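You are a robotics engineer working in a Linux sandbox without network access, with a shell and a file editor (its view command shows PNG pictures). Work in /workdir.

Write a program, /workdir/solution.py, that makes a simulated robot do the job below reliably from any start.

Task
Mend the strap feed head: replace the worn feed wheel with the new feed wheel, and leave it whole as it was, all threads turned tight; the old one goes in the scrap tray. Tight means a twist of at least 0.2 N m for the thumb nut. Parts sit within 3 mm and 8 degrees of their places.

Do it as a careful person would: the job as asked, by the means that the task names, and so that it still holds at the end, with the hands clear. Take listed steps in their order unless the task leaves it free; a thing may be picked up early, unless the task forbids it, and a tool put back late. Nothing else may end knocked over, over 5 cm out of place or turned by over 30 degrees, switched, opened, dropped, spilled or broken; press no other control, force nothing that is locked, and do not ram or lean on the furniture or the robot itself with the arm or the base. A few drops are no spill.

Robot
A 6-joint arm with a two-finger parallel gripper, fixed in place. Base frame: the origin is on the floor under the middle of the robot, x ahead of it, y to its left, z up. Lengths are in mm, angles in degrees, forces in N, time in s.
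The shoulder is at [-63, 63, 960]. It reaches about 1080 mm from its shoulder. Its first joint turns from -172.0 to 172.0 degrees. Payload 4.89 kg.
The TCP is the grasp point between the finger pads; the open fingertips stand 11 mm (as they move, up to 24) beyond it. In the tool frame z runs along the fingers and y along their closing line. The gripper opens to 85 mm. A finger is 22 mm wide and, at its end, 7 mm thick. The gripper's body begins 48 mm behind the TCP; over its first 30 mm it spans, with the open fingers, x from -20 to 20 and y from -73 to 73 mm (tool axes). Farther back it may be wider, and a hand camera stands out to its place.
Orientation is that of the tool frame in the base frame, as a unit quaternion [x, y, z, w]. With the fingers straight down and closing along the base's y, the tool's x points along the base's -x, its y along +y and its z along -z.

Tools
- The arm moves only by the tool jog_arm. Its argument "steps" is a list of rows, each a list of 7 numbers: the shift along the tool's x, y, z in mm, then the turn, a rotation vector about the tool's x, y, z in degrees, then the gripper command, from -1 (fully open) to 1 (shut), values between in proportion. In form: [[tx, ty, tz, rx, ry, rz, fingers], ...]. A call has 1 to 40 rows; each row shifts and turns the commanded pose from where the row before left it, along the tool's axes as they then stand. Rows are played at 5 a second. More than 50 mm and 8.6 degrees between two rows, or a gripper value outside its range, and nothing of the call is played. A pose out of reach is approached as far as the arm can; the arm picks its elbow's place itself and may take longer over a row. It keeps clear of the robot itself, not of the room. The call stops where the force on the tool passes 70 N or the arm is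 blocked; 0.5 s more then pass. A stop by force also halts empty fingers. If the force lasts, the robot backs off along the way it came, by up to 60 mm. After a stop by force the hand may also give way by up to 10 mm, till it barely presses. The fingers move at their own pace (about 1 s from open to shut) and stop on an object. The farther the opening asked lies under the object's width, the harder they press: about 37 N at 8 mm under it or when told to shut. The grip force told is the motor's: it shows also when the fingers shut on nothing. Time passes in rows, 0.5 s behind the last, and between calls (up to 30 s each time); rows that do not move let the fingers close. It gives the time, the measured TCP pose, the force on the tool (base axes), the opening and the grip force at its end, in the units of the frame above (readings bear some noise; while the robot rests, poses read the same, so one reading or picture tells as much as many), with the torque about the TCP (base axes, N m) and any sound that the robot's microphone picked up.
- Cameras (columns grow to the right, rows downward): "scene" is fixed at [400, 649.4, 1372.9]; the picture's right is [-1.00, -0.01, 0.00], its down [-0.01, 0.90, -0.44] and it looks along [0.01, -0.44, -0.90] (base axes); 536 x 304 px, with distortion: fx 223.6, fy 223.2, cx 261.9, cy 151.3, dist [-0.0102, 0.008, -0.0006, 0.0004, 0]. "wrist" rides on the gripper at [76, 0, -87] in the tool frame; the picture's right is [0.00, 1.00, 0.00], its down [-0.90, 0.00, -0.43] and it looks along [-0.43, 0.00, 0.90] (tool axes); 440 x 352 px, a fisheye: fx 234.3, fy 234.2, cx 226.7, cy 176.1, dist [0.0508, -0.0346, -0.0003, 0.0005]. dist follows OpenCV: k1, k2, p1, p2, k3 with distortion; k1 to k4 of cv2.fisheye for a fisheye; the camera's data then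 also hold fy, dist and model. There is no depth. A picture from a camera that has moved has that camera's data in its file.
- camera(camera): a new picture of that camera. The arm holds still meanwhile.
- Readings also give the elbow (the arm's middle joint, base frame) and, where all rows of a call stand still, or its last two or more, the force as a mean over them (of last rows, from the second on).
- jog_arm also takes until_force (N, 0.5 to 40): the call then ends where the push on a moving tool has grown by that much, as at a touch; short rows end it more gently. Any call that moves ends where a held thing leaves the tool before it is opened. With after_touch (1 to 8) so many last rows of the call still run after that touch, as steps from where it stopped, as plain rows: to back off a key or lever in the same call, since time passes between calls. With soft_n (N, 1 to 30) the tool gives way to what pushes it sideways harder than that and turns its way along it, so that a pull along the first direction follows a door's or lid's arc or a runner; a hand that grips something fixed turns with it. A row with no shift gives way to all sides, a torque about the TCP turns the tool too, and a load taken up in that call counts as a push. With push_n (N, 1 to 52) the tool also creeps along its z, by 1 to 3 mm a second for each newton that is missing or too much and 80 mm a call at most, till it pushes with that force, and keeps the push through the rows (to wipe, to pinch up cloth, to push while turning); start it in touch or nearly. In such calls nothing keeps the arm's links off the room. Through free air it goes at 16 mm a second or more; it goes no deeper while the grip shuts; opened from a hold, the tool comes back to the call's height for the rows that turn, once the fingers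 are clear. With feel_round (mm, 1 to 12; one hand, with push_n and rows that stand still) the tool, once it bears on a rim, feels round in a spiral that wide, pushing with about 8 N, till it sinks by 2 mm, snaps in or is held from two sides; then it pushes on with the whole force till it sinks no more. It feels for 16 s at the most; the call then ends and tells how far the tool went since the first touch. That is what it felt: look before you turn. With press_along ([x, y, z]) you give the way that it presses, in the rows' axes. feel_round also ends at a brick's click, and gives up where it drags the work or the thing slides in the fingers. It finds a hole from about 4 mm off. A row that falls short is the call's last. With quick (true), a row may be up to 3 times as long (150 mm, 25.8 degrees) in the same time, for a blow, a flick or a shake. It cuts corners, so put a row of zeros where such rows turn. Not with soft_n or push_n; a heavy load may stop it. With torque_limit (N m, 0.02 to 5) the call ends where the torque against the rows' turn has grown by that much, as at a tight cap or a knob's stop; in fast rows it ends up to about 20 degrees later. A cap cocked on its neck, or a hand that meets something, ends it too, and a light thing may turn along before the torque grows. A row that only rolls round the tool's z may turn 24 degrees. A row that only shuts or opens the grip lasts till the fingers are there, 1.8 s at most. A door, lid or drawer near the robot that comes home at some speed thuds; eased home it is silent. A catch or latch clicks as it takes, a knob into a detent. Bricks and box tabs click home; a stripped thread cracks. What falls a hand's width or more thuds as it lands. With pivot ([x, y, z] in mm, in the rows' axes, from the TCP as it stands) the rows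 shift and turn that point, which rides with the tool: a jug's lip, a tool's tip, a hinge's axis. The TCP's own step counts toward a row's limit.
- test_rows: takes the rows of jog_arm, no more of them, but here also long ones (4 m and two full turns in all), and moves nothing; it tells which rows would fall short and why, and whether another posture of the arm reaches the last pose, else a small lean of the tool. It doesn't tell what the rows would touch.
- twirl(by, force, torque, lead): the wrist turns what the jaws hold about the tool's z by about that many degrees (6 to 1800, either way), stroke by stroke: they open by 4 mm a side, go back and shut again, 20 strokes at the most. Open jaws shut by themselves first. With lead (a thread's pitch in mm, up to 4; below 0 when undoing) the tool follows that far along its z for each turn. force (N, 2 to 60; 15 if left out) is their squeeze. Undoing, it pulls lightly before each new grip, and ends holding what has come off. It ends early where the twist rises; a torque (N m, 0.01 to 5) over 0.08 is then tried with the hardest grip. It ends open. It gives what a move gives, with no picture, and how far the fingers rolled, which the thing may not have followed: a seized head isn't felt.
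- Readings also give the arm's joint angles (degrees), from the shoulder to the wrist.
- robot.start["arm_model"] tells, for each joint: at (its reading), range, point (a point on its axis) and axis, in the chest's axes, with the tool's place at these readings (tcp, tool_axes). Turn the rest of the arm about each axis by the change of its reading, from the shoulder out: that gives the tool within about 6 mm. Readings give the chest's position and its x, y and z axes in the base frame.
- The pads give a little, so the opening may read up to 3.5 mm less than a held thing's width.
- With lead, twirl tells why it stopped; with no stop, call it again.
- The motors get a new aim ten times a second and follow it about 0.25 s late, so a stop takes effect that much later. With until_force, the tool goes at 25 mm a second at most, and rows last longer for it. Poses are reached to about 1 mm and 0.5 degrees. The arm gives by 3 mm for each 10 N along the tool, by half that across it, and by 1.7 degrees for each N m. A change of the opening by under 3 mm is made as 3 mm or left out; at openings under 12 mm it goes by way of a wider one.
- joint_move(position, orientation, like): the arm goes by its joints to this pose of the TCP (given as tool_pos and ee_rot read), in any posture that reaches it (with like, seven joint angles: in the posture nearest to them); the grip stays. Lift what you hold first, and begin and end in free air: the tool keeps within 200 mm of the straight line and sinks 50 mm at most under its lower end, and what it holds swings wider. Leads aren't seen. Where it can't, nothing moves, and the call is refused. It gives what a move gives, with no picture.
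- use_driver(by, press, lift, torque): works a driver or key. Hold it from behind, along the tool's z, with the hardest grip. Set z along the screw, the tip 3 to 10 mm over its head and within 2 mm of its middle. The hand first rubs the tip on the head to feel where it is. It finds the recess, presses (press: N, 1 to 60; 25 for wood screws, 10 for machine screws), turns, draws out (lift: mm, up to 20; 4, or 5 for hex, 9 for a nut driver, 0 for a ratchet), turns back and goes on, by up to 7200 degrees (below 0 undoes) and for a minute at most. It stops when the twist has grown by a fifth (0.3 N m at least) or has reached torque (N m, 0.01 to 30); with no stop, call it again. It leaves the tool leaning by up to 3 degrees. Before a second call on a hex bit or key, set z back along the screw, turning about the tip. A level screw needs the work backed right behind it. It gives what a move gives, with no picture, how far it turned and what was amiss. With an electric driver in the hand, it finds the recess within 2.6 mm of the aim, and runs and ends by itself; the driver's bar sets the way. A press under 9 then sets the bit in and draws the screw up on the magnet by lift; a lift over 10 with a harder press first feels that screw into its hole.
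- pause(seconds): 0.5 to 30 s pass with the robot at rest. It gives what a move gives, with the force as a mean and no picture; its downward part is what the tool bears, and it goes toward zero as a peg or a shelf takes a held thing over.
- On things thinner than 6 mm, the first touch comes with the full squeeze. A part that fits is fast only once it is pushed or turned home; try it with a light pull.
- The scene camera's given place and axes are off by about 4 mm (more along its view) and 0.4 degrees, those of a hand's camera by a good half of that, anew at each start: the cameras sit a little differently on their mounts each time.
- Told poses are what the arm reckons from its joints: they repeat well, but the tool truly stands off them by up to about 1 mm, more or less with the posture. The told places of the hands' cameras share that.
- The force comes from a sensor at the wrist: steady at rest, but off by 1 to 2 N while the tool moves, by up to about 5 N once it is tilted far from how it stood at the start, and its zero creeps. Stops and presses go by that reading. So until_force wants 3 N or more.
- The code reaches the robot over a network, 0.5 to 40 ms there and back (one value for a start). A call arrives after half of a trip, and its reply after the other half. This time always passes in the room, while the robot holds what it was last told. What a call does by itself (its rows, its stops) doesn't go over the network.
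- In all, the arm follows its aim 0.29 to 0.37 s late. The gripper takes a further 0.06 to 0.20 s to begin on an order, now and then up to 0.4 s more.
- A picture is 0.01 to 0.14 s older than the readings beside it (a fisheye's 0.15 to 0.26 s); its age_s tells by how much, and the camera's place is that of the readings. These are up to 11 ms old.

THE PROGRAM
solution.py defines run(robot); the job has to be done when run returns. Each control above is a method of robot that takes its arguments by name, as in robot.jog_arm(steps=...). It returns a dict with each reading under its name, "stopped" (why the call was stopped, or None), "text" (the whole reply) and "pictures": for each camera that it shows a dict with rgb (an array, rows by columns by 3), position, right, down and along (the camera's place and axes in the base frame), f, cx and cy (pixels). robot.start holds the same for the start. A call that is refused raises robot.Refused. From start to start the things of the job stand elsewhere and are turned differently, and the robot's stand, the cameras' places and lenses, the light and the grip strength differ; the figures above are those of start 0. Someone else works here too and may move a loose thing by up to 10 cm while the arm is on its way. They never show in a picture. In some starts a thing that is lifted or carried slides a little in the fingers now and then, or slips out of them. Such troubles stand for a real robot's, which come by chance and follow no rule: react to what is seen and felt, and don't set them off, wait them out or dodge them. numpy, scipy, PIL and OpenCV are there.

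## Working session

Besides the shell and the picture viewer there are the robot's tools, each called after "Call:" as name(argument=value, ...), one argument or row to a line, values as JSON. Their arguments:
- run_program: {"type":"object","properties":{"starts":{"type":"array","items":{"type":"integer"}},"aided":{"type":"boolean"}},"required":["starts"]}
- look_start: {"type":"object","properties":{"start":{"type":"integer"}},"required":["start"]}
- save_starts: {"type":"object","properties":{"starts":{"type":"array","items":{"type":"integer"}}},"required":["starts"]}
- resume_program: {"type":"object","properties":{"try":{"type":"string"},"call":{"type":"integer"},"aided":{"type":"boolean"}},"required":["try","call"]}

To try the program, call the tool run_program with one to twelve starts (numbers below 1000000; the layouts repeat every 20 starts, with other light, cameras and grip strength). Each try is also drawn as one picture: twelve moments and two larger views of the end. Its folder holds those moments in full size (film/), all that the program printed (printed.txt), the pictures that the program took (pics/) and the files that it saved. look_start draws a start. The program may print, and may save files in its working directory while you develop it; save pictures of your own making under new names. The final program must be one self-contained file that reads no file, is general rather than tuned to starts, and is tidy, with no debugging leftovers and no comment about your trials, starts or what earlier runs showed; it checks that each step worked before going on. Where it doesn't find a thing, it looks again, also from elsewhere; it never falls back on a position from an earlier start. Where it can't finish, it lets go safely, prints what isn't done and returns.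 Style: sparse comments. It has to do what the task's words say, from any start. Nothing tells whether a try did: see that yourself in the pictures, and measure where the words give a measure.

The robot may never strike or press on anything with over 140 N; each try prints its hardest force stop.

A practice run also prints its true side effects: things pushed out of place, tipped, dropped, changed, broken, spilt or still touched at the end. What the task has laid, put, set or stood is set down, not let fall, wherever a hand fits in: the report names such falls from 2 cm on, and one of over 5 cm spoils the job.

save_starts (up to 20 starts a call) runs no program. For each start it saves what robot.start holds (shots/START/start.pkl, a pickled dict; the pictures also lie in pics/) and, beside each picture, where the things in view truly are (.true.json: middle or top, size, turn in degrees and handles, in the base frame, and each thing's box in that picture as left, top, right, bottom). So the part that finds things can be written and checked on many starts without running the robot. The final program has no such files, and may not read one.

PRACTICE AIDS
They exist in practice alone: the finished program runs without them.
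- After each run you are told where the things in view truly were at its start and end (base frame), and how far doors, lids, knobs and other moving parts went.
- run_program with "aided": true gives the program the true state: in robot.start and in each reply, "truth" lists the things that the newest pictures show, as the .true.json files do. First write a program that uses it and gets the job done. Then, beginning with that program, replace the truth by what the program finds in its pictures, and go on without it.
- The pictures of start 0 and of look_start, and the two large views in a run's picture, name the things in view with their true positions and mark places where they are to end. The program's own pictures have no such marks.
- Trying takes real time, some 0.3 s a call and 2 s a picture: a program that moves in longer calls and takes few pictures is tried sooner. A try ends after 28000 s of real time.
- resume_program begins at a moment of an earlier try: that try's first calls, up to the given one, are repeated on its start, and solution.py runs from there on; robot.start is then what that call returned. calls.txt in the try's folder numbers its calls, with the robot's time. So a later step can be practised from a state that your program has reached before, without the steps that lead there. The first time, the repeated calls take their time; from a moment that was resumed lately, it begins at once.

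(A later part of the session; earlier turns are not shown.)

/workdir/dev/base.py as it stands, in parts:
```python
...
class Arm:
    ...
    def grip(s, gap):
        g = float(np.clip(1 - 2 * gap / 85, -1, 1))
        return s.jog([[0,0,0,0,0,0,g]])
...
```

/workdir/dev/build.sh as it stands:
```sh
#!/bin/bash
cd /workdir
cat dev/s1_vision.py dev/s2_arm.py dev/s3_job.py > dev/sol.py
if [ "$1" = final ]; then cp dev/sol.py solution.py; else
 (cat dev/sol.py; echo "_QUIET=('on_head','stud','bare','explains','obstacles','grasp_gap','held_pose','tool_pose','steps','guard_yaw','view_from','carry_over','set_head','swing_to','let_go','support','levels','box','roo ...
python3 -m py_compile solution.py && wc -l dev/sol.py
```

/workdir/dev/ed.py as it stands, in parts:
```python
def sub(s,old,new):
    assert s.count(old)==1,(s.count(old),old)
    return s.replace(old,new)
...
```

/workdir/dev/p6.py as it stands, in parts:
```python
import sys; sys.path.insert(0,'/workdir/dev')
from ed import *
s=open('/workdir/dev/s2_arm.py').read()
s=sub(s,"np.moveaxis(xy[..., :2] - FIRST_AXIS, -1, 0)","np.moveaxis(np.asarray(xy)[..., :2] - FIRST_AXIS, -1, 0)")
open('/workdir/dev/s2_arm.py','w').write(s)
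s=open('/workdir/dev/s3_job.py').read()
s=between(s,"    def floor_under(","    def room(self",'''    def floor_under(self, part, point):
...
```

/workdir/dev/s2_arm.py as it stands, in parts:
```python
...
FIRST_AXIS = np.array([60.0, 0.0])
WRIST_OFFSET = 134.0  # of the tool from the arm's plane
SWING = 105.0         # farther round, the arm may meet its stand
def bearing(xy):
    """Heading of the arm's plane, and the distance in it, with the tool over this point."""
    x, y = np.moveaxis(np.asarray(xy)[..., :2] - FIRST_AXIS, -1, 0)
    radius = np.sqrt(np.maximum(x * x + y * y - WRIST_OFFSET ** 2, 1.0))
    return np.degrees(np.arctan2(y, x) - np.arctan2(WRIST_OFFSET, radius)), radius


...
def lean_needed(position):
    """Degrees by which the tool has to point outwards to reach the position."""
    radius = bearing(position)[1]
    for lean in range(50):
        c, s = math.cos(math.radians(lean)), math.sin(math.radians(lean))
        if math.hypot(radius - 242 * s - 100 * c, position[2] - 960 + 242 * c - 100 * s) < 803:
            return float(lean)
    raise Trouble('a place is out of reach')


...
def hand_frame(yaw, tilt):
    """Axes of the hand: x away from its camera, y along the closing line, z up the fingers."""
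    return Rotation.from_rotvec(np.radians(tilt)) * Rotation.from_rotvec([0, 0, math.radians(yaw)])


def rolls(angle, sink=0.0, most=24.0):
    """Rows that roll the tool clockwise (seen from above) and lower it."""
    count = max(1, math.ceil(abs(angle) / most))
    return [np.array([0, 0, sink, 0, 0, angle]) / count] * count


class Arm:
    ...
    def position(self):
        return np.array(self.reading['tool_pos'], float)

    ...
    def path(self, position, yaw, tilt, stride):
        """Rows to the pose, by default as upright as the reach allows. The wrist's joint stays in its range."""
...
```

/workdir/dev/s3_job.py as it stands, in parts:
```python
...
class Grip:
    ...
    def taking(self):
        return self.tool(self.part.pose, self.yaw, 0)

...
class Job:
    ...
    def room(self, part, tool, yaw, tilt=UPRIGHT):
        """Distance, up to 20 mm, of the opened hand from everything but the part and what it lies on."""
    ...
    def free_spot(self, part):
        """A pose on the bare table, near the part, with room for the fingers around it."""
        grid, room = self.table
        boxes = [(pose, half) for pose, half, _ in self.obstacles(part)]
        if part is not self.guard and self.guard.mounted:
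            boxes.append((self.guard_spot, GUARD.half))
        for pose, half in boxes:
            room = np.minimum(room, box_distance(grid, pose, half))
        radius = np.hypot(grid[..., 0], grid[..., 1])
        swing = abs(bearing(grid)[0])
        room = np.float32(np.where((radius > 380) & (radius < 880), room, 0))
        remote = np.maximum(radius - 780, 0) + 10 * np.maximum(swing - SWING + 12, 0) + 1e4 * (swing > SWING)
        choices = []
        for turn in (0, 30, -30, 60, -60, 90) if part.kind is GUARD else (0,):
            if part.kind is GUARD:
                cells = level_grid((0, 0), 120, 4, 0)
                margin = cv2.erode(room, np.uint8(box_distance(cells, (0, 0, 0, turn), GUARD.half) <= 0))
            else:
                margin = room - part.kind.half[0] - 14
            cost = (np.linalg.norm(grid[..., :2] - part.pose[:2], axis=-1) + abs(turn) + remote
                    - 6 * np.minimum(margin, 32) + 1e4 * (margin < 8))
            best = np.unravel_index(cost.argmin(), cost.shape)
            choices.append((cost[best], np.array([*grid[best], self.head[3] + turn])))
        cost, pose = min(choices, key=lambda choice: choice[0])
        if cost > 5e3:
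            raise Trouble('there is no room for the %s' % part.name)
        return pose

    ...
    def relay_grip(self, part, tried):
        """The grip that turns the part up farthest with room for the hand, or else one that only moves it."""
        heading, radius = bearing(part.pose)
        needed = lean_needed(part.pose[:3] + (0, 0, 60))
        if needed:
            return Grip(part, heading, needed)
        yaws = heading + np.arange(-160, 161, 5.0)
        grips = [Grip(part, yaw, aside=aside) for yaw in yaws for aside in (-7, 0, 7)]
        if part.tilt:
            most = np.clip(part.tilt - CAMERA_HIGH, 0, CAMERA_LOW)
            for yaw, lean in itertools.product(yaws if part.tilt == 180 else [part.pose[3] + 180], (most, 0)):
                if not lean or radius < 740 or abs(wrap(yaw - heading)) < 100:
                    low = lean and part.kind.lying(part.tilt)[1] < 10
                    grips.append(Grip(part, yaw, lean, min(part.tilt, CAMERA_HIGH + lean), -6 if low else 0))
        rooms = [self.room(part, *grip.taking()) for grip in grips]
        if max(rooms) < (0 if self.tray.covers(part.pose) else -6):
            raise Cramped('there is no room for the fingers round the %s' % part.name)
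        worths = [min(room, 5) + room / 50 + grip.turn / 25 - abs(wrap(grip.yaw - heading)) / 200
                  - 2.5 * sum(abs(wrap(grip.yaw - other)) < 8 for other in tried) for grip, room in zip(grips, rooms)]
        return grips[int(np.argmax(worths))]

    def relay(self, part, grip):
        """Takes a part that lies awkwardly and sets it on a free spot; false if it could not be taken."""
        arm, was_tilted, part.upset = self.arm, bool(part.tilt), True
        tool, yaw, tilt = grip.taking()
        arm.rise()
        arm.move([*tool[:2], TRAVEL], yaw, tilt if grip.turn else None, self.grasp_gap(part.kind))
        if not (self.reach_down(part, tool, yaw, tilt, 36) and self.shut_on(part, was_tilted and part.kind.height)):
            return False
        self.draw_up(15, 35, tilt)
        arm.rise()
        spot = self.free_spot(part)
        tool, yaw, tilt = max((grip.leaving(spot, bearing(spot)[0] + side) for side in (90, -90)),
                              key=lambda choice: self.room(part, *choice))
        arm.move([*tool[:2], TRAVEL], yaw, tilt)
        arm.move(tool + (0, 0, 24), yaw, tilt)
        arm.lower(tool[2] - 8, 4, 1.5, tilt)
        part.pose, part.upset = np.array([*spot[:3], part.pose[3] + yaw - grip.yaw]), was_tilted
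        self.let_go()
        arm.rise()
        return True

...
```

```bash
cd /workdir; python3 dev/summ.py 'runs/040*'; echo; grep -A200 INJECT runs/040_start9/log.txt | grep -vE "< candidates|> candidates" | cut -c1-210 | tail -45
```

```text
1 g43 |th u7 |th u7 DROP[-22 -92 880] thud exF90:-0.40 exF exF90:-0.51
15 g40 |th u7 DROP[-44 126 880] thud exT0:0.46 h(5.4,-2.7) nogrip relay |th u7 |gu |sh |wo DROP[ 0 -40 880] exF0:0.04 exF0:0.06 exF exF exF exF0:0.05
18 g43 |th u7 |th u7 |gu |sh DROP[ 0 -0 878 ] exT0:0.44 seated |wo |ne |sh |gu |th DROP[ 0 81 875] exT0:0.60 7s T18 T46 |th 7s T8 T0
4 g39 |th u7 SLIP@813 exT0:0.46 SLIP@880 exT0:0.46 |th u7 DROP[ -0 -81 875 ] exF90:-0.21 exF90:-0.19 exF90:-0.21 exT0:0.41 |gu |sh |wo |ne |sh feel |gu h(-3.8,-1.8) SLID exT0:0.36 |th DROP[ 0 82 875] exT0:0.54 7s T53 T1 |th DROP[-37 -97 879] exT0:0.50 7s T52 T0
7 g39 |th u7 DROP[ -1 84 880 ] exT0:0.54 relay SLIP@879 exT180:0.60 relay SLIP@789 exT180:0.46 relay exT180:0.51 relay exT90:0.40 relay exT0:0.50 |th u7 DROP[ 0 -81 871] exF exT0:0.18 |gu |sh |wo |ne DROP[ -0 -0 834] exT0:0.42 seated tw |sh feel |gu |th 7s T19 T33 |th exT0:0.54 7s T120! 1s T8 T0
9 g42 |th u7 |th u7 DROP[ -1 -82 880] exF90:-0.23 exT180:0.59 relay exT90:0.44 relay

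     #139 t302 n5 dz-12.6 rz0 {'until_force': 35} p [182.5, -454.7, 782.1] F [0.4, 0.2, -0.7] Mz -0.04 gap 25.5 41 j 0  
    < draw_up None hold [  0.     0.   -28.5   91.41] at [ 182.5  -454.7   753.6     0.06]
    #140 t303 n5 dz-81.8 rz0  p [183.1, -454.4, 880.3] F [0.9, 0.8, -1.0] Mz -0.08 gap 25.5 42 j 0  
    > free_spot <thumb nut [ 182.45 -462.7   740.      0.  ] t180 upset>
    < free_spot [ 133.9  -471.75  740.    -90.02] hold [  0.     0.   -28.5   91.41] at [ 183.1  -454.4   851.8     0.06]
    #141 t308 n18 dz15.2 rz-97  p [154.7, -474.4, 880.1] F [-1.7, 0.3, -1.2] Mz -0.01 gap 25.5 41 j -59  
    #142 t309 n5 dz62.4 rz-0  p [154.8, -474.2, 788.6] F [-1.2, 0.6, -1.6] Mz 0.05 gap 25.5 42 j -59  
    #143 t313 n22 dz21.8 rz0 {'until_force': 4} p [154.6, -474.3, 765.1] F [-0.8, 0.5, -0.2] Mz 0.05 gap 25.5 42 j -59 stopped in row 18: the force on the tool changed by as much as was ask 
    #144 t315 n1 dz0.0 rz0  p [154.6, -474.3, 765.1] F [-1.7, 0.7, -0.5] Mz 0.06 gap 42.5 0 j -59  
    #145 t316 n4 dz-78.0 rz0  p [154.7, -473.8, 879.6] F [-1.2, 0.3, -0.8] Mz 0.0 gap 42.5 0 j -59  
   < relay True hold None at None
   > locate <thumb nut [ 133.9  -471.75  740.     84.04] t180 upset>
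    #146 t320 n15 dz-26.5 rz90  p [133.5, -471.7, 920.6] F [0.5, 0.1, -0.1] Mz 0.0 gap 85.2 0 j 0  
    #147 PIC feed wh [653.0, -472.0, 750.0] y149.0 t0; guard [300.0, -613.0, 814.0] y180.0 t17; shaft c [300.0, -629.0, 791.0] y180.0 t0; thumb n [496.0, -603.0, 748.0] y173.0 t0; thumb n [139.0, -474.0, 753.0]
    > spot <view> <scrap tray [  13.62 -569.56  740.     24.62] t0> 60
     fit_kind 1 ([  12.15 -574.35  740.     15.83] 0 0.22)
    < spot [  12.15 -574.35  740.     15.83] hold None at None
    > examine <thumb nut [ 133.9  -471.75  740.     84.04] t180 upset> [ 135.9  -473.75  740.      0.  ]
     #148 t322 n7 dz40.2 rz110  p [135.5, -473.4, 879.6] F [0.2, 0.4, -0.2] Mz 0.02 gap 54.0 0 j 110  
     #149 t325 n14 dz69.6 rz0 {'until_force': 8} p [135.6, -473.7, 809.8] F [0.5, 0.1, -0.6] Mz 0.02 gap 54.0 0 j 110  
     #150 t326 n2 dz0.0 rz0  p [135.6, -473.7, 809.9] F [0.3, 0.4, -0.3] Mz 0.02 gap 54.0 0 j 110  
     #151 PIC feed wh [653.0, -472.0, 750.0] y149.0 t0; guard [300.0, -613.0, 814.0] y180.0 t17; shaft c [300.0, -629.0, 791.0] y180.0 t0; thumb n [496.0, -603.0, 748.0] y173.0 t0; thumb n [139.0, -474.0, 753.0
     #152 t328 n7 dz-0.1 rz-110  p [135.7, -473.6, 810.1] F [0.5, 0.4, -0.4] Mz 0.01 gap 54.0 0 j 0  
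     #153 PIC feed wh [653.0, -472.0, 750.0] y149.0 t0; guard [300.0, -613.0, 814.0] y180.0 t17; shaft c [300.0, -629.0, 791.0] y180.0 t0; thumb n [496.0, -603.0, 748.0] y173.0 t0; thumb n [139.0, -474.0, 753.0
     #154 t330 n7 dz-0.0 rz-110  p [135.8, -473.7, 810.1] F [0.1, -0.2, -0.5] Mz 0.01 gap 54.0 0 j -110  
     #155 PIC feed wh [653.0, -472.0, 750.0] y149.0 t0; guard [300.0, -613.0, 814.0] y180.0 t17; shaft c [300.0, -629.0, 791.0] y180.0 t0; thumb n [496.0, -603.0, 748.0] y173.0 t0; thumb n [139.0, -474.0, 753.0
     fit_kind 3 ([ 136.59 -473.75  740.    168.75] 90 0.44)
    < examine True hold None at None
   < locate None hold None at None
   > back_on_seat <thumb nut [ 136.59 -473.75  740.    168.75] t90>
   < back_on_seat False hold None at None
   > grasp_yaw <thumb nut [ 136.59 -473.75  740.    168.75] t90> 
   < grasp_yaw -97.03 hold None at None
   > relay_grip <thumb nut [ 136.59 -473.75  740.    168.75] t90> 
   < relay_grip <grip y349 l33 t80 a0> hold None at None
   > relay <thumb nut [ 136.59 -473.75  740.    168.75] t90> <grip y349 l33 t80 a0>
    #156 t337 n3 dz-69.7 rz-0  p [135.8, -473.2, 880.2] F [-0.1, 0.5, -0.6] Mz 0.0 gap 54.0 0 j -110  
    #157 t340 n10 dz-2.2 rz24  p [127.3, -472.4, 879.5] F [1.7, 0.3, -0.7] Mz -0.06 gap 46.0 0 j -106  
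    > reach_down <thumb nut [ 136.59 -473.75  740.    168.75] t90 upset> [ 127.08 -471.86  767.53] 348.75 [ -6.44 -32.37   0.  ] 36
     #158 t341 n2 dz-0.0 rz0  p [127.3, -472.5, 879.5] F [1.6, 0.6, -0.4] Mz -0.08 gap 46.0 0 j -106  
     #159 t342 n3 dz58.6 rz0  p [127.1, -472.3, 878.5] F [1.7, 0.7, -0.5] Mz -0.09 gap 46.0 0 j -106  ["out of reach, approached as far as the arm can: row 1 (row 1: the arm would meet the robot's body; short b
 > withdraw
  #160 t343 n4 dz-69.0 rz0  p [127.5, -471.6, 909.7] F [1.2, 0.5, -0.4] Mz -0.08 gap 46.0 0 j -106  ["out of reach, approached as far as the arm can: row 2 (row 2: the arm would meet the robot's body; short by 
 < withdraw None hold None at None
 END head [ 299.85 -629.07  740.    -90.02] cam [ 1.68  2.9  -0.54 -0.04 -0.14 -0.16]
```

```bash
cd /workdir; grep -A22 INJECT runs/040_start1/log.txt | cut -c1-330; echo; grep -n "INJECT" runs/040_start15/log.txt; grep -A400 "> with_part <worn" runs/040_start15/log.txt | grep -vE "^ *#[0-9]+ t" | cut -c1-200 | sed 's/PIC .*worn/PIC ..worn/' | head -60
```

```text
    INJECT thumb nut 0.13 [-22.81 -92.15 880.42]
    #109 t217 n1 dz0.0 rz0  p [605.9, 257.3, 881.7] F [0.2, 0.2, 0.0] Mz 0.0 gap 31.6 0 j 0  
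    #110 t219 n1 dz0.0 rz0  p [606.0, 257.3, 881.7] F [0.3, -0.1, 0.2] Mz 0.0 gap 0.0 35 j 0  
  #111 t220 n1 dz0.0 rz0  p [606.0, 257.3, 881.7] F [0.3, 0.1, 0.0] Mz 0.0 gap 45.9 0 j 0  ['heard: thud, thud, thud, thud']
  > pick_up <thumb nut [606.  257.3 740.  164.5] t0 upset>
   > locate <thumb nut [606.  257.3 740.  164.5] t0 upset>
    #112 t221 n3 dz-39.5 rz0  p [605.5, 257.4, 921.2] F [0.2, 0.0, -0.3] Mz 0.0 gap 85.2 0 j 0  
    #113 PIC feed wh [618.0, 654.0, 750.0] y-19.0 t0; guard [613.0, 350.0, 814.0] y-90.0 t17; shaft c [629.0, 350.0, 791.0] y-90.0 t0; thumb n [559.0, 546.0, 748.0] y-96.0 t0; thumb n [336.0, -1220.0, 13.0] y-99.0 t90; worn fe [629.0, 350.0, 773.0] y-90.0 t0; scrap t [570.0, 81.0, 744.0] y-85.0 tNone; scrap t [570.0, 81.0, 757.0
    > candidates <view> <thumb nut [606.  257.3 740.  164.5] t0 upset> 520 740.00 0.25
    < candidates ([738.  309.3 740.    0. ] 0.66) hold None at None
    > examine <thumb nut [606.  257.3 740.  164.5] t0 upset> [738.  309.3 740.    0. ]
     #114 t224 n9 dz40.4 rz108  p [737.5, 309.3, 880.2] F [-0.2, 0.1, 0.4] Mz 0.01 gap 53.9 0 j 110  
     #115 t226 n8 dz35.7 rz-0 {'until_force': 8} p [738.0, 309.2, 844.9] F [-0.5, 0.0, -0.2] Mz 0.01 gap 53.9 0 j 110  
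     #116 t227 n2 dz-0.0 rz-0  p [738.0, 309.3, 845.1] F [-0.6, -0.2, 0.0] Mz 0.02 gap 53.9 0 j 110  
     #117 PIC feed wh [618.0, 654.0, 750.0] y-19.0 t0; guard [613.0, 350.0, 814.0] y-90.0 t17; shaft c [629.0, 350.0, 791.0] y-90.0 t0; thumb n [559.0, 546.0, 748.0] y-96.0 t0; thumb n [336.0, -1220.0, 13.0] y-99.0 t90; worn fe [629.0, 350.0, 773.0] y-90.0 t0; scrap t [570.0, 81.0, 744.0] y-85.0 tNone; leaflet [936.0, 236.0, 873
     #118 t229 n7 dz0.2 rz-110  p [738.0, 309.3, 844.7] F [0.0, -0.2, -0.2] Mz 0.01 gap 53.9 0 j 0  
     #119 PIC feed wh [618.0, 654.0, 750.0] y-19.0 t0; guard [613.0, 350.0, 814.0] y-90.0 t17; shaft c [629.0, 350.0, 791.0] y-90.0 t0; thumb n [559.0, 546.0, 748.0] y-96.0 t0; thumb n [336.0, -1220.0, 13.0] y-99.0 t90; worn fe [629.0, 350.0, 773.0] y-90.0 t0; scrap t [570.0, 81.0, 744.0] y-85.0 tNone; leaflet [936.0, 236.0, 873
     #120 t231 n7 dz0.1 rz-110  p [738.1, 309.1, 844.5] F [0.0, -0.3, -0.2] Mz 0.0 gap 53.9 0 j -110  
     #121 PIC feed wh [618.0, 654.0, 750.0] y-19.0 t0; guard [613.0, 350.0, 814.0] y-90.0 t17; shaft c [629.0, 350.0, 791.0] y-90.0 t0; thumb n [559.0, 546.0, 748.0] y-96.0 t0; thumb n [336.0, -1220.0, 13.0] y-99.0 t90; worn fe [629.0, 350.0, 773.0] y-90.0 t0; scrap t [570.0, 81.0, 744.0] y-85.0 tNone; leaflet [936.0, 236.0, 873
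     fit_kind 3 ([748.23 299.36 758.56 271.88] 90 -0.40)
    < examine False hold None at None
    #122 t262 n2 dz-35.6 rz0  p [737.9, 309.6, 879.8] F [0.2, -0.3, -0.4] Mz 0.0 gap 53.9 0 j -110  
    #123 t265 n9 dz-120.0 rz112  p [606.2, 256.9, 999.8] F [0.4, 0.4, 0.0] Mz 0.0 gap 85.2 0 j 0  

137:    INJECT thumb nut 0.41 [-44.06 126.51 880.27]
471:     INJECT worn feed wheel 0.15 [  0.66 -40.79 880.08]
  > with_part <worn feed wheel [629.14 249.76 763.    -0.02] t0> <f>
   > lift_off <worn feed wheel [629.14 249.76 763.    -0.02] t0>
    > grip_mounted <worn feed wheel [629.14 249.76 763.    -0.02] t0> -0.02 71
     > shut_on <worn feed wheel [629.14 249.76 763.    -0.02] t0>
     < shut_on True hold [  0.     0.   -24.    -0.03] at [629.7  249.7  762.3    0.08]
    < grip_mounted None hold [  0.     0.   -24.    -0.03] at [629.7  249.7  762.3    0.08]
    > draw_up 40 22
    < draw_up None hold [  0.     0.   -24.    -0.03] at [629.7  250.   803.9    0.08]
   < lift_off None hold [  0.     0.   -24.    -0.03] at [629.7  250.   803.9    0.08]
   > scrap
    > hover [630.29 -24.85 744.   119.58] 29.58
     INJECT worn feed wheel 0.15 [  0.66 -40.79 880.08]
   > pick_up <worn feed wheel [629.8  208.9  740.     7.08] t0 upset>
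    > locate <worn feed wheel [629.8  208.9  740.     7.08] t0 upset>
     #206 PIC feed wh [623.0, 441.0, 750.0] y114.0 t0; guard [467.0, 249.0, 752.0] y-90.0 t0; shaft c [454.0, 409.0, 748.0] y-58.0 t0; thumb n [521.0, 440.0, 748.0] y-70.0 t0; thumb n [509.0, 69.0, 74
     > candidates <view> <worn feed wheel [629.8  208.9  740.     7.08] t0 upset> 520 740.00 0.25
     < candidates ([630.9 218.1 740.    0. ] 0.65) hold None at None
     > examine <worn feed wheel [629.8  208.9  740.     7.08] t0 upset> [630.9 218.1 740.    0. ]
      #210 PIC feed wh [623.0, 441.0, 750.0] y114.0 t0; guard [467.0, 249.0, 752.0] y-90.0 t0; shaft c [454.0, 409.0, 748.0] y-58.0 t0; thumb n [521.0, 440.0, 748.0] y-70.0 t0; thumb n [509.0, 69.0, 7
      #212 PIC feed wh [623.0, 441.0, 750.0] y114.0 t0; guard [467.0, 249.0, 752.0] y-90.0 t0; shaft c [454.0, 409.0, 748.0] y-58.0 t0; thumb n [521.0, 440.0, 748.0] y-70.0 t0; thumb n [509.0, 69.0, 7
      #214 PIC feed wh [623.0, 441.0, 750.0] y114.0 t0; guard [467.0, 249.0, 752.0] y-90.0 t0; shaft c [454.0, 409.0, 748.0] y-58.0 t0; thumb n [521.0, 440.0, 748.0] y-70.0 t0; thumb n [509.0, 69.0, 7
      fit_kind 3 ([620.6  217.35 774.25 -22.5 ] 0 0.04)
     < examine False hold None at None
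     #217 PIC feed wh [623.0, 441.0, 750.0] y114.0 t0; guard [467.0, 249.0, 752.0] y-90.0 t0; shaft c [454.0, 409.0, 748.0] y-58.0 t0; thumb n [521.0, 440.0, 748.0] y-70.0 t0; thumb n [509.0, 69.0, 74
     > candidates <view> <worn feed wheel [629.8  208.9  740.     7.08] t0 upset> 520 740.00 0.25
     < candidates ([625.5 218.1 740.    0. ] 0.62) hold None at None
     > examine <worn feed wheel [629.8  208.9  740.     7.08] t0 upset> [625.5 218.1 740.    0. ]
      #221 PIC feed wh [623.0, 441.0, 750.0] y114.0 t0; guard [467.0, 249.0, 752.0] y-90.0 t0; shaft c [454.0, 409.0, 748.0] y-58.0 t0; thumb n [521.0, 440.0, 748.0] y-70.0 t0; thumb n [509.0, 69.0, 7
      #223 PIC feed wh [623.0, 441.0, 750.0] y114.0 t0; guard [467.0, 249.0, 752.0] y-90.0 t0; shaft c [454.0, 409.0, 748.0] y-58.0 t0; thumb n [521.0, 440.0, 748.0] y-70.0 t0; thumb n [509.0, 69.0, 7
      #225 PIC feed wh [623.0, 441.0, 750.0] y114.0 t0; guard [467.0, 249.0, 752.0] y-90.0 t0; shaft c [454.0, 409.0, 748.0] y-58.0 t0; thumb n [521.0, 440.0, 748.0] y-70.0 t0; thumb n [509.0, 69.0, 7
      fit_kind 3 ([616.3  207.95 778.94  -2.81] 0 0.06)
     < examine False hold None at None
     #228 PIC feed wh [623.0, 441.0, 750.0] y114.0 t0; guard [467.0, 249.0, 752.0] y-90.0 t0; shaft c [454.0, 409.0, 748.0] y-58.0 t0; thumb n [521.0, 440.0, 748.0] y-70.0 t0; thumb n [509.0, 69.0, 74
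     > candidates <view> <worn feed wheel [629.8  208.9  740.     7.08] t0 upset> 520 740.00 0.25
     < candidates ([612.  218.1 740.    0. ] 0.54) ([809.1 153.3 740.    0. ] 0.33) hold None at None
     > examine <worn feed wheel [629.8  208.9  740.     7.08] t0 upset> [809.1 153.3 740.    0. ]
     < examine False hold None at None
     #233 PIC feed wh [623.0, 441.0, 750.0] y114.0 t0; guard [467.0, 249.0, 752.0] y-90.0 t0; shaft c [454.0, 409.0, 748.0] y-58.0 t0; thumb n [521.0, 440.0, 748.0] y-70.0 t0; thumb n [509.0, 69.0, 74
     > candidates <view> <worn feed wheel [629.8  208.9  740.     7.08] t0 upset> 520 740.00 0.25
     < candidates ([641.7 212.7 740.    0. ] 0.90) ([779.4 164.1 740.    0. ] 0.29) hold None at None
     > examine <worn feed wheel [629.8  208.9  740.     7.08] t0 upset> [779.4 164.1 740.    0. ]
      #237 PIC ..worn fe [626.0, 216.0, 
      #239 PIC ..worn fe [626.0, 216.0, 
      #241 PIC ..worn fe [626.0, 216.0, 
     < examine False hold None at None
     #244 PIC feed wh [623.0, 441.0, 750.0] y114.0 t0; guard [467.0, 249.0, 752.0] y-90.0 t0; shaft c [454.0, 409.0, 748.0] y-58.0 t0; thumb n [521.0, 440.0, 748.0] y-70.0 t0; thumb n [509.0, 69.0, 74
     > candidates <view> <worn feed wheel [629.8  208.9  740.     7.08] t0 upset> 520 740.00 0.25
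     < candidates ([622.8 239.7 740.    0. ] 0.47) hold None at None
     #246 PIC feed wh [623.0, 441.0, 750.0] y114.0 t0; guard [467.0, 249.0, 752.0] y-90.0 t0; shaft c [454.0, 409.0, 748.0] y-58.0 t0; thumb n [521.0, 440.0, 748.0] y-70.0 t0; thumb n [509.0, 69.0, 74
     > candidates <view> <worn feed wheel [629.8  208.9  740.     7.08] t0 upset> 520 740.00 0.25
     < candidates ([644.4 228.9 740.    0. ] 0.47) ([625.5 347.7 740.    0. ] 0.29) ([579.6 -14.1 740.    0. ] 0.25) ([582.3 -68.1 740.    0. ] 0.15) hold None at None
     > examine <worn feed wheel [629.8  208.9  740.     7.08] t0 upset> [625.5 347.7 740.    0. ]
      #250 PIC feed wh [623.0, 441.0, 750.0] y114.0 t0; guard [467.0, 249.0, 752.0] y-90.0 t0; shaft c [454.0, 409.0, 748.0] y-58.0 t0; thumb n [521.0, 440.0, 748.0] y-70.0 t0; thumb n [509.0, 69.0, 7
      #252 PIC feed wh [623.0, 441.0, 750.0] y114.0 t0; guard [467.0, 249.0, 752.0] y-90.0 t0; shaft c [454.0, 409.0, 748.0] y-58.0 t0; thumb n [521.0, 440.0, 748.0] y-70.0 t0; thumb n [509.0, 69.0, 7
      #254 PIC feed wh [623.0, 441.0, 750.0] y114.0 t0; guard [467.0, 249.0, 752.0] y-90.0 t0; shaft c [454.0, 409.0, 748.0] y-58.0 t0; thumb n [521.0, 440.0, 748.0] y-70.0 t0; thumb n [509.0, 69.0, 7
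     < examine False hold None at None
     #257 PIC feed wh [623.0, 441.0, 750.0] y114.0 t0; guard [467.0, 249.0, 752.0] y-90.0 t0; shaft c [454.0, 409.0, 748.0] y-58.0 t0; thumb n [521.0, 440.0, 748.0] y-70.0 t0; thumb n [509.0, 69.0, 74
     > candidates <view> <worn feed wheel [629.8  208.9  740.     7.08] t0 upset> 520 740.00 0.25
     < candidates ([622.8 191.1 740.    0. ] 0.78) hold None at None
     #259 PIC feed wh [623.0, 441.0, 750.0] y114.0 t0; guard [467.0, 249.0, 752.0] y-90.0 t0; shaft c [454.0, 409.0, 748.0] y-58.0 t0; thumb n [521.0, 440.0, 748.0] y-70.0 t0; thumb n [509.0, 69.0, 74
```

```bash
cd /workdir; cat dev/summ.py; python3 dev/summ.py 'runs/0[1-4]*' 2>/dev/null > /tmp/all.txt; wc -l /tmp/all.txt; python3 - <<'EOF'
import re,collections
c=collections.Counter(); n=0
for l in open('/tmp/all.txt'):
    n+=1
    for i,seg in enumerate(l.split('|')[1:]):
        for m in re.finditer(r'SLIP@(\d+)( thud)?',seg):
            c[(i,seg[:2],'thud' if m.group(2) else '')]+=1
print(n); 
for k in sorted(c): print(k,c[k])
EOF
grep -h "on the floor" -r runs/*/printed.txt | wc -l; grep -h "Stopped" runs/0[2-4]*/printed.txt | cut -c1-70 | sort | uniq -c
```

```text
import sys,re,glob
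for d in sorted(sum([glob.glob(a) for a in sys.argv[1:]],[])):
    try: L=open(d+'/log.txt').read().split('\n')
    except: continue
    o=[]; strokes=0; name=''
    for i,l in enumerate(L):
        t=l.strip()
        if 'rz330' in t and 'torque' in t or re.search(r'rz-3[13]',t) and 'gap 2' in t: strokes+=1
        if t.startswith('> with_part'): o.append('|'+t.split('<')[1][:2])
        if t.startswith('< unscrew'): o.append('u%d'%strokes); strokes=0
        if 'TWIRL' in t: o.append(('%ds '%strokes if strokes else '')+'T'+re.search(r'rolled: (\S+?)\.',t).group(1)+('' if 'rose to the torque' in t else '!')); strokes=0
        if t.startswith('> feel_in'): o.append('feel')
        if t.startswith('< start_thread F'): o.append('nothread')
        if t.startswith('< line_up F'): o.append('SLID')
        if t.startswith('< grip_upright F'): o.append('nogrip')
        if t.startswith('< set_down F'): o.append('noset')
        if t.startswith('< examine'):
            m=re.search(r'\] (\d+) (\S+)\)',L[i-1]); o.append('ex'+t[10]+('%s:%s'%m.groups() if m else ''))
        if t.startswith('> relay '): o.append('relay')
        if t.startswith('< back_on_seat T'): o.append('seated')
        if 'push_n' in t and 'feel' not in t: o.append('tw')
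        if 'left the tool' in t: o.append('SLIP@%d'%float(re.search(r'p \[\S+ \S+ (\S+)\]',t).group(1)))
        if t.startswith('INJECT'): o.append('DROP'+re.sub(r'\.\d*| (?= )','',t[t.index('['):]))
        if 'thud' in t: o.append('thud')
        if 'crack' in t: o.append('CRACK')
        m=re.match(r'< look_at_held (\S+) hold \[(.*?)\]',t)
        if m:
            h=[float(x) for x in m.group(2).split()]
            if abs(h[0])>1.4 or abs(h[1])>2: o.append('h(%.1f,%.1f)'%tuple(h[:2]))
    g=re.findall(r'gap 25\.\d (\d+)',' '.join(L))
    print(d.split('start')[1],'g'+(g[0] if g else '-'),' '.join(o))
107 /tmp/all.txt
107
(0, 'th', '') 5
(0, 'th', 'thud') 4
(1, 'th', '') 1
(2, 'gu', '') 1
(2, 'gu', 'thud') 1
(3, 'sh', '') 1
(4, 'wo', '') 1
(5, 'ne', '') 5
(6, 'sh', 'thud') 1
(7, 'gu', '') 3
(7, 'gu', 'thud') 1
(8, 'th', '') 8
(8, 'th', 'thud') 3
(9, 'th', '') 2
0
      1 Stopped: row 3 steps farther than a row can; nothing moved. Not done: 
      2 Stopped: the arm was stopped on its way: out of reach. Not done: find 
      1 Stopped: the arm was stopped on its way: out of reach. Not done: put t
      3 Stopped: the arm was stopped on its way: out of reach. Not done: undo 
      1 Stopped: the arm was stopped on its way: stopped in row 2: the force o
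      1 Stopped: the arm was stopped on its way: stopped in row 3: the force o
      1 Stopped: the arm was stopped on its way: stopped in row 4: the force o
      1 Stopped: the guard could not be picked up. Not done: take the guard of
      1 Stopped: the head does not look closed. Not done: check the closed hea
      1 Stopped: the new feed wheel was not found. Not done: find the new whee
      1 Stopped: the shaft cap could not be picked up. Not done: press the sha
      1 Stopped: the shaft cap could not be picked up. Not done: pull the shaf
      1 Stopped: the thumb nut could not be picked up. Not done: undo the firs
      1 Stopped: the thumb nut was not found. Not done: undo the first thumb n
      1 Stopped: the thumb nut was not found. Not done: undo the second thumb 
      2 Stopped: the worn feed wheel could not be picked up. Not done: put the
      2 Stopped: the worn feed wheel was not found. Not done: put the worn whe
      1 Stopped: there is no room for the fingers round the thumb nut. Not don
      1 Stopped: there is no room for the fingers round the worn feed wheel. N
```

```bash
cd /workdir; cat > dev/p7.py <<'EOF'
import sys; sys.path.insert(0,'/workdir/dev')
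from ed import *
s=open('/workdir/dev/s2_arm.py').read()
s=sub(s,'''def rolls(angle''','''def clear_of_stand(position, yaw, tilt):
    """Whether the arm has room for its wrist with the tool in this pose."""
    heading, radius = bearing(position + hand_frame(yaw, tilt).apply((0, 0, HAND_LENGTH)))
    return abs(heading) < SWING and radius > 250


def rolls(angle''')
s=sub(s,"WRIST_OFFSET = 134.0","HAND_LENGTH = 242.0\nWRIST_OFFSET = 134.0")
s=sub(s,"math.hypot(radius - 242 * s - 100 * c, position[2] - 960 + 242 * c - 100 * s)","math.hypot(radius - HAND_LENGTH * s - 100 * c, position[2] - 960 + HAND_LENGTH * c - 100 * s)")
open('/workdir/dev/s2_arm.py','w').write(s)
s=open('/workdir/dev/s3_job.py').read()
s=sub(s,"10 * np.maximum(swing - SWING + 12, 0)","8 * np.maximum(swing - 80, 0)")
s=sub(s,'''        rooms = [self.room(part, *grip.taking()) for grip in grips]
''','''        grips = [grip for grip in grips if not grip.lean or clear_of_stand(*grip.taking())]
        rooms = [self.room(part, *grip.taking()) for grip in grips]
''')
s=sub(s,"key=lambda choice: self.room(part, *choice))","key=lambda choice: (clear_of_stand(*choice), self.room(part, *choice)))")
open('/workdir/dev/s3_job.py','w').write(s)
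EOF
python3 dev/p7.py; awk 'length>120{print FILENAME": "FNR}' dev/s[123]_*.py; (echo "_SEED=8; _P={'thum':0.7,'shaf':0.4}; _F=(0.2,0.9)"; cat dev/inj.py) > dev/h.py; dev/build.sh dev/h.py; ls runs/040_start15/pics | tail -3; grep -n "" runs/040_start15/calls.txt | sed -n '206,214p'
```

```text
1344 dev/sol.py
317_wrist.png
319_wrist.json
319_wrist.png
206:206 387.5 s camera
207:207 389.7 s jog_arm
208:208 391.0 s jog_arm
209:209 392.1 s jog_arm
210:210 392.2 s camera
211:211 394.3 s jog_arm
212:212 394.4 s camera
213:213 396.5 s jog_arm
214:214 396.5 s camera
```

Call:
run_program(
  starts=[9,29,49,6,11],
  aided=true,
)

```text
start 9: the program ran to its end; ended at 658 s after 318 calls; force stops 0; side effects: feed nut1 on the floor; picture: runs/041_start9/film.png
truly, at the start (base frame, mm): feed wheel middle [653.0, -472.0, 750.0], turned 149.0 degrees; guard middle [300.0, -615.0, 816.0], turned 180.0 degrees; shaft cap middle [300.0, -629.0, 791.0], turned 180.0 degrees; thumb nut middle [382.0, -629.0, 817.0], turned -180.0 degrees; thumb nut middle [218.0, -629.0, 817.0], turned -180.0 degrees; worn feed wheel middle [300.0, -629.0, 773.0], turned -180.0 degrees; scrap tray top [16.0, -575.0, 744.0], turned -155.0 degrees
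truly, at the end (base frame, mm): feed wheel middle [653.0, -472.0, 750.0], turned 149.0 degrees; guard middle [300.0, -613.0, 814.0], turned 180.0 degrees; shaft cap middle [300.0, -629.0, 791.0], turned 180.0 degrees; thumb nut middle [500.0, -594.0, 748.0], turned -134.0 degrees; worn feed wheel middle [300.0, -629.0, 773.0], turned -180.0 degrees; scrap tray top [16.0, -575.0, 744.0], turned -155.0 degrees; leaflet middle [176.0, -900.0, 873.0], turned 169.0 degrees; scrap tray middle [16.0, -575.0, 757.0], turned -155.0 degrees
The thumb nut has got away; looking for it.
The thumb nut has got away; looking for it.
Stopped: the thumb nut was not found. Not done: undo the second thumb nut; take the guard off; pull the shaft cap off; put the worn wheel in the tray; fit the new wheel; press the shaft cap on; put the guard on; screw the first thumb nut tight; screw the second thumb nut tight; check the closed head.
t 658.1 calls 318

start 29: the program ran to its end; ended at 1039 s after 568 calls; force stops 0; side effects: none; picture: runs/041_start29/film.png
truly, at the start (base frame, mm): feed wheel middle [653.0, -472.0, 750.0], turned 149.0 degrees; guard middle [300.0, -615.0, 816.0], turned 180.0 degrees; shaft cap middle [300.0, -629.0, 791.0], turned 180.0 degrees; thumb nut middle [382.0, -629.0, 817.0], turned -180.0 degrees; thumb nut middle [218.0, -629.0, 817.0], turned -180.0 degrees; worn feed wheel middle [300.0, -629.0, 773.0], turned -180.0 degrees; scrap tray top [16.0, -575.0, 744.0], turned -155.0 degrees; scrap tray middle [16.0, -575.0, 757.0], turned -155.0 degrees; leaflet middle [184.0, -879.0, 873.0], turned 165.0 degrees
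truly, at the end (base frame, mm): feed wheel middle [300.0, -629.0, 773.0], turned 123.0 degrees; guard middle [299.0, -616.0, 816.0], turned 180.0 degrees; thumb nut middle [382.0, -629.0, 817.0], turned 81.0 degrees; thumb nut middle [218.0, -629.0, 817.0], turned 94.0 degrees; worn feed wheel middle [16.0, -575.0, 754.0], turned -155.0 degrees; scrap tray top [16.0, -575.0, 744.0], turned -155.0 degrees; scrap tray middle [16.0, -575.0, 757.0], turned -155.0 degrees; leaflet middle [184.0, -879.0, 873.0], turned 165.0 degrees
The thumb nut has got away; looking for it.
The thumb nut has got away; looking for it.
The shaft cap has got away; looking for it.
The new feed wheel has got away; looking for it.
The thumb nut has got away; looking for it.
The thumb nut has got away; looking for it.
The feed wheel is replaced and the head is closed.
t 1039.5 calls 568

start 49: the program ran to its end; ended at 968 s after 500 calls; force stops 0; side effects: none; picture: runs/041_start49/film.png
truly, at the start (base frame, mm): feed wheel middle [653.0, -472.0, 750.0], turned 149.0 degrees; guard middle [300.0, -615.0, 816.0], turned 180.0 degrees; shaft cap middle [300.0, -629.0, 791.0], turned 180.0 degrees; thumb nut middle [382.0, -629.0, 817.0], turned 180.0 degrees; thumb nut middle [218.0, -629.0, 817.0], turned 180.0 degrees; worn feed wheel middle [300.0, -629.0, 773.0], turned 180.0 degrees; scrap tray top [16.0, -575.0, 744.0], turned -155.0 degrees
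truly, at the end (base frame, mm): feed wheel middle [300.0, -629.0, 773.0], turned 123.0 degrees; guard middle [299.0, -616.0, 816.0], turned 180.0 degrees; shaft cap middle [300.0, -629.0, 791.0], turned 180.0 degrees; thumb nut middle [382.0, -629.0, 817.0], turned -135.0 degrees; thumb nut middle [218.0, -629.0, 817.0], turned 167.0 degrees; worn feed wheel middle [15.0, -575.0, 754.0], turned -155.0 degrees; scrap tray top [16.0, -575.0, 744.0], turned -155.0 degrees; scrap tray middle [16.0, -575.0, 757.0], turned -155.0 degrees; leaflet middle [184.0, -879.0, 873.0], turned 165.0 degrees
The thumb nut has got away; looking for it.
The thumb nut has got away; looking for it.
The thumb nut has got away; looking for it.
The feed wheel is replaced and the head is closed.
t 967.5 calls 500

start 6: the program ran to its end; ended at 734 s after 382 calls; force stops 0; side effects: none; picture: runs/041_start6/film.png
truly, at the start (base frame, mm): feed wheel middle [867.0, -150.0, 750.0], turned -155.0 degrees; guard middle [682.0, -400.0, 816.0], turned -135.0 degrees; shaft cap middle [692.0, -409.0, 791.0], turned -135.0 degrees; thumb nut middle [750.0, -351.0, 817.0], turned -135.0 degrees; thumb nut middle [634.0, -467.0, 817.0], turned -135.0 degrees; worn feed wheel middle [692.0, -409.0, 773.0], turned -135.0 degrees; scrap tray top [446.0, -518.0, 744.0], turned -115.0 degrees; scrap tray middle [446.0, -518.0, 757.0], turned -115.0 degrees
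truly, at the end (base frame, mm): feed wheel middle [692.0, -410.0, 773.0], turned 168.0 degrees; guard middle [682.0, -401.0, 816.0], turned -135.0 degrees; thumb nut middle [750.0, -351.0, 817.0], turned -161.0 degrees; thumb nut middle [634.0, -467.0, 817.0], turned -81.0 degrees; worn feed wheel middle [447.0, -518.0, 754.0], turned -114.0 degrees; scrap tray top [446.0, -518.0, 744.0], turned -115.0 degrees; scrap tray middle [446.0, -518.0, 757.0], turned -115.0 degrees
The thumb nut has got away; looking for it.
The shaft cap has got away; looking for it.
The feed wheel is replaced and the head is closed.
t 734.1 calls 382

start 11: the program ran to its end; ended at 891 s after 484 calls; force stops 0; side effects: feed nut0 on the floor; picture: runs/041_start11/film.png
truly, at the start (base frame, mm): feed wheel middle [692.0, -749.0, 750.0], turned -166.0 degrees; guard middle [350.0, -615.0, 816.0], turned 180.0 degrees; shaft cap middle [350.0, -629.0, 791.0], turned 180.0 degrees; thumb nut middle [432.0, -629.0, 817.0], turned 180.0 degrees; thumb nut middle [268.0, -629.0, 817.0], turned 180.0 degrees; worn feed wheel middle [350.0, -629.0, 773.0], turned 180.0 degrees; scrap tray top [61.0, -671.0, 744.0], turned 174.0 degrees; scrap tray middle [61.0, -671.0, 757.0], turned 174.0 degrees
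truly, at the end (base frame, mm): feed wheel middle [350.0, -629.0, 773.0], turned -122.0 degrees; guard middle [351.0, -613.0, 814.0], turned 180.0 degrees; shaft cap middle [350.0, -629.0, 791.0], turned -180.0 degrees; thumb nut middle [291.0, -351.0, 748.0], turned 35.0 degrees; worn feed wheel middle [61.0, -672.0, 754.0], turned 174.0 degrees; scrap tray top [61.0, -671.0, 744.0], turned 174.0 degrees; leaflet middle [405.0, -870.0, 873.0], turned -161.0 degrees; scrap tray middle [61.0, -671.0, 757.0], turned 174.0 degrees
The thumb nut has got away; looking for it.
The thumb nut has got away; looking for it.
The thumb nut has got away; looking for it.
Stopped: the thumb nut was not found. Not done: screw the first thumb nut tight; screw the second thumb nut tight; check the closed head.
t 891.2 calls 484
```

```bash
cd /workdir; python3 dev/summ.py 'runs/041*'; for r in 9 11; do echo == $r; python3 - <<EOF
import re
L=open('runs/041_start$r/log.txt').read().split('\n')
i=max(k for k,l in enumerate(L) if 'INJECT' in l or 'left the tool' in l)
last=None
for l in L[i-3:i+60]:
    t=l.strip()
    if 'PIC' in t:
        n=re.findall(r'thumb n \[.*?\] y\S+ t\w+',t)
        if n!=last: print(t[:9],n)
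        last=n
    elif 'INJECT' in t or 'thud' in t or 'left the' in t or 'fit_kind 3' in t or '> examine' in t: print(t[:260])
EOF
done
```

```text
11 g45 |th u7 DROP[-29 128 880 ] thud exT180:0.63 relay exT90:0.36 relay exT44:0.69 relay exT0:0.48 |th u7 DROP[ -98 -144 880] thud exT180:0.63 relay exT180:0.62 relay exT90:0.40 relay exT0:0.55 |gu |sh |wo |ne relay |sh feel |gu feel |th DROP[-65 118 880] thud thud exF exF44:-0.01 exF exF
29 g52 |th u7 DROP[-16 150 880] thud exT0:0.61 relay |th u7 DROP[-64 32 880] exT0:0.55 |gu |sh DROP[-69 164 880] thud exT0:0.53 |wo |ne SLIP@880 exT0:0.51 |sh feel |gu |th DROP[ -8 121 879] thud exT180:0.48 relay exT90:0.40 relay exT44:0.63 relay exT0:0.54 7s T30 T0 |th DROP[-65 31 879] exT0:0.49 7s T44 T0
49 g41 |th u7 DROP[-14 141 880] thud exT180:0.62 relay exT90:0.39 relay exT0:0.62 |th u7 DROP[-118 134 880] thud exT0:0.62 |gu |sh |wo |ne |sh |gu |th 7s T120! 1s T16 T60! 1s T14 T0 |th DROP[-61 31 879 ] exT0:0.54 nogrip exT0:0.56 7s T28 T0
6 g46 |th u7 DROP[-37 118 880 ] thud exT0:0.52 |th u7 |gu |sh DROP[-79 62 880 ] thud exT0:0.58 |wo |ne |sh feel |gu |th feel 7s T46 T0 |th 7s T45 T0
9 g42 |th u7 DROP[ -9 118 880] thud exT44:0.46 relay exT180:0.51 relay exT90:0.33 relay exT44:0.60 relay exT0:0.45 |th u7 DROP[-78 53 880] thud thud exF90:-0.31 exF90:-0.12 exF exF44:0.01 exF exF90:-0.26
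== 9
INJECT thumb nut 0.57 [-78.58  53.72 880.33]
#225 t443 n1 dz0.0 rz0  p [353.0, -550.7, 881.3] F [0.2, -0.2, -0.2] Mz 0.0 gap 32.5 0 j 0  ['heard: thud']
#226 t445 n1 dz0.0 rz0  p [353.0, -550.7, 881.3] F [0.4, -0.3, -0.3] Mz 0.0 gap 0.0 31 j 0  ['heard: thud']
#229 PIC  ['thumb n [500.0, -594.0, 748.0] y-134.0 t0', 'thumb n [267.0, 1.0, 8.0] y75.0 t180']
> examine <thumb nut [ 353.   -550.7   740.     88.46] t0 upset> [ 301.  -712.7  740.     0. ]
fit_kind 3 ([ 251.83 -712.08  766.94  177.5 ] 90 -0.31)
> examine <thumb nut [ 353.   -550.7   740.     88.46] t0 upset> [ 171.  -690.7  740.     0. ]
fit_kind 3 ([ 273.75 -612.2   807.38  302.81] 90 -0.12)
> examine <thumb nut [ 353.   -550.7   740.     88.46] t0 upset> [  61.  -800.7  740.     0. ]
== 11
INJECT thumb nut 0.48 [-65.87 118.67 880.12]
#424 t796 n1 dz0.0 rz0  p [469.0, -563.4, 880.5] F [0.1, 0.9, 0.7] Mz 0.01 gap 32.3 0 j -160  ['heard: thud']
#426 t799 n1 dz0.0 rz0  p [469.1, -563.3, 879.4] F [-0.2, 0.4, 1.0] Mz 0.01 gap 46.2 0 j -160  ['heard: thud, thud']
#428 PIC  ['thumb n [1264.0, -369.0, 13.0] y54.0 t90', 'thumb n [291.0, -351.0, 748.0] y35.0 t0']
#430 PIC  ['thumb n [1218.0, -431.0, 13.0] y53.0 t90', 'thumb n [291.0, -351.0, 748.0] y35.0 t0']
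#432 PIC  ['thumb n [1218.0, -432.0, 13.0] y54.0 t90', 'thumb n [291.0, -351.0, 748.0] y35.0 t0']
> examine <thumb nut [ 469.23 -563.54  740.    169.27] t0 upset> [ 289.23 -763.54  740.      0.  ]
> examine <thumb nut [ 469.23 -563.54  740.    169.27] t0 upset> [ 359.23 -621.54  740.      0.  ]
fit_kind 3 ([ 367.48 -613.16  808.5   273.75] 44 -0.01)
> examine <thumb nut [ 469.23 -563.54  740.    169.27] t0 upset> [ 313.23 -757.54  740.      0.  ]
```

```bash
cd /workdir; mkdir -p dev/v5; cp dev/s[123]_*.py dev/v5/; dev/build.sh final; cp solution.py dev/final2.py; python3 -m pyflakes solution.py 2>&1 | head; grep -nE "truth|open\(|_L\(|pickle|print\(" solution.py; awk 'length>120' solution.py | wc -l; ls runs | sed 's/.*start//' | sort -n | uniq | tr '\n' ' '
```

```text
1344 dev/sol.py
python3.13: No module named pyflakes
1100:                print('The %s has got away; looking for it.' % part.name)
1184:            print('The worn feed wheel fell into a corner of the tray and stays there.')
1340:            print('Stopped: %s. Not done: %s.' % (trouble, '; '.join(name for name, _ in steps[index:])))
1343:        print('The feed wheel is replaced and the head is closed.')
0
0 1 2 3 4 5 6 7 8 9 10 11 12 13 14 15 17 18 19 20 21 22 24 25 26 27 28 29 30 31 32 33 35 36 37 38 39 41 42 43 44 45 46 49 50 52 53 54 55 56 57 58 60 61 62 63 64 65 66 67 68 69 70 71 72 73 74 75 76 77 78 79 80 81 82 83 84 85 86 87 88 89 100 101 102 103 104 105 106 107 108 109 
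```

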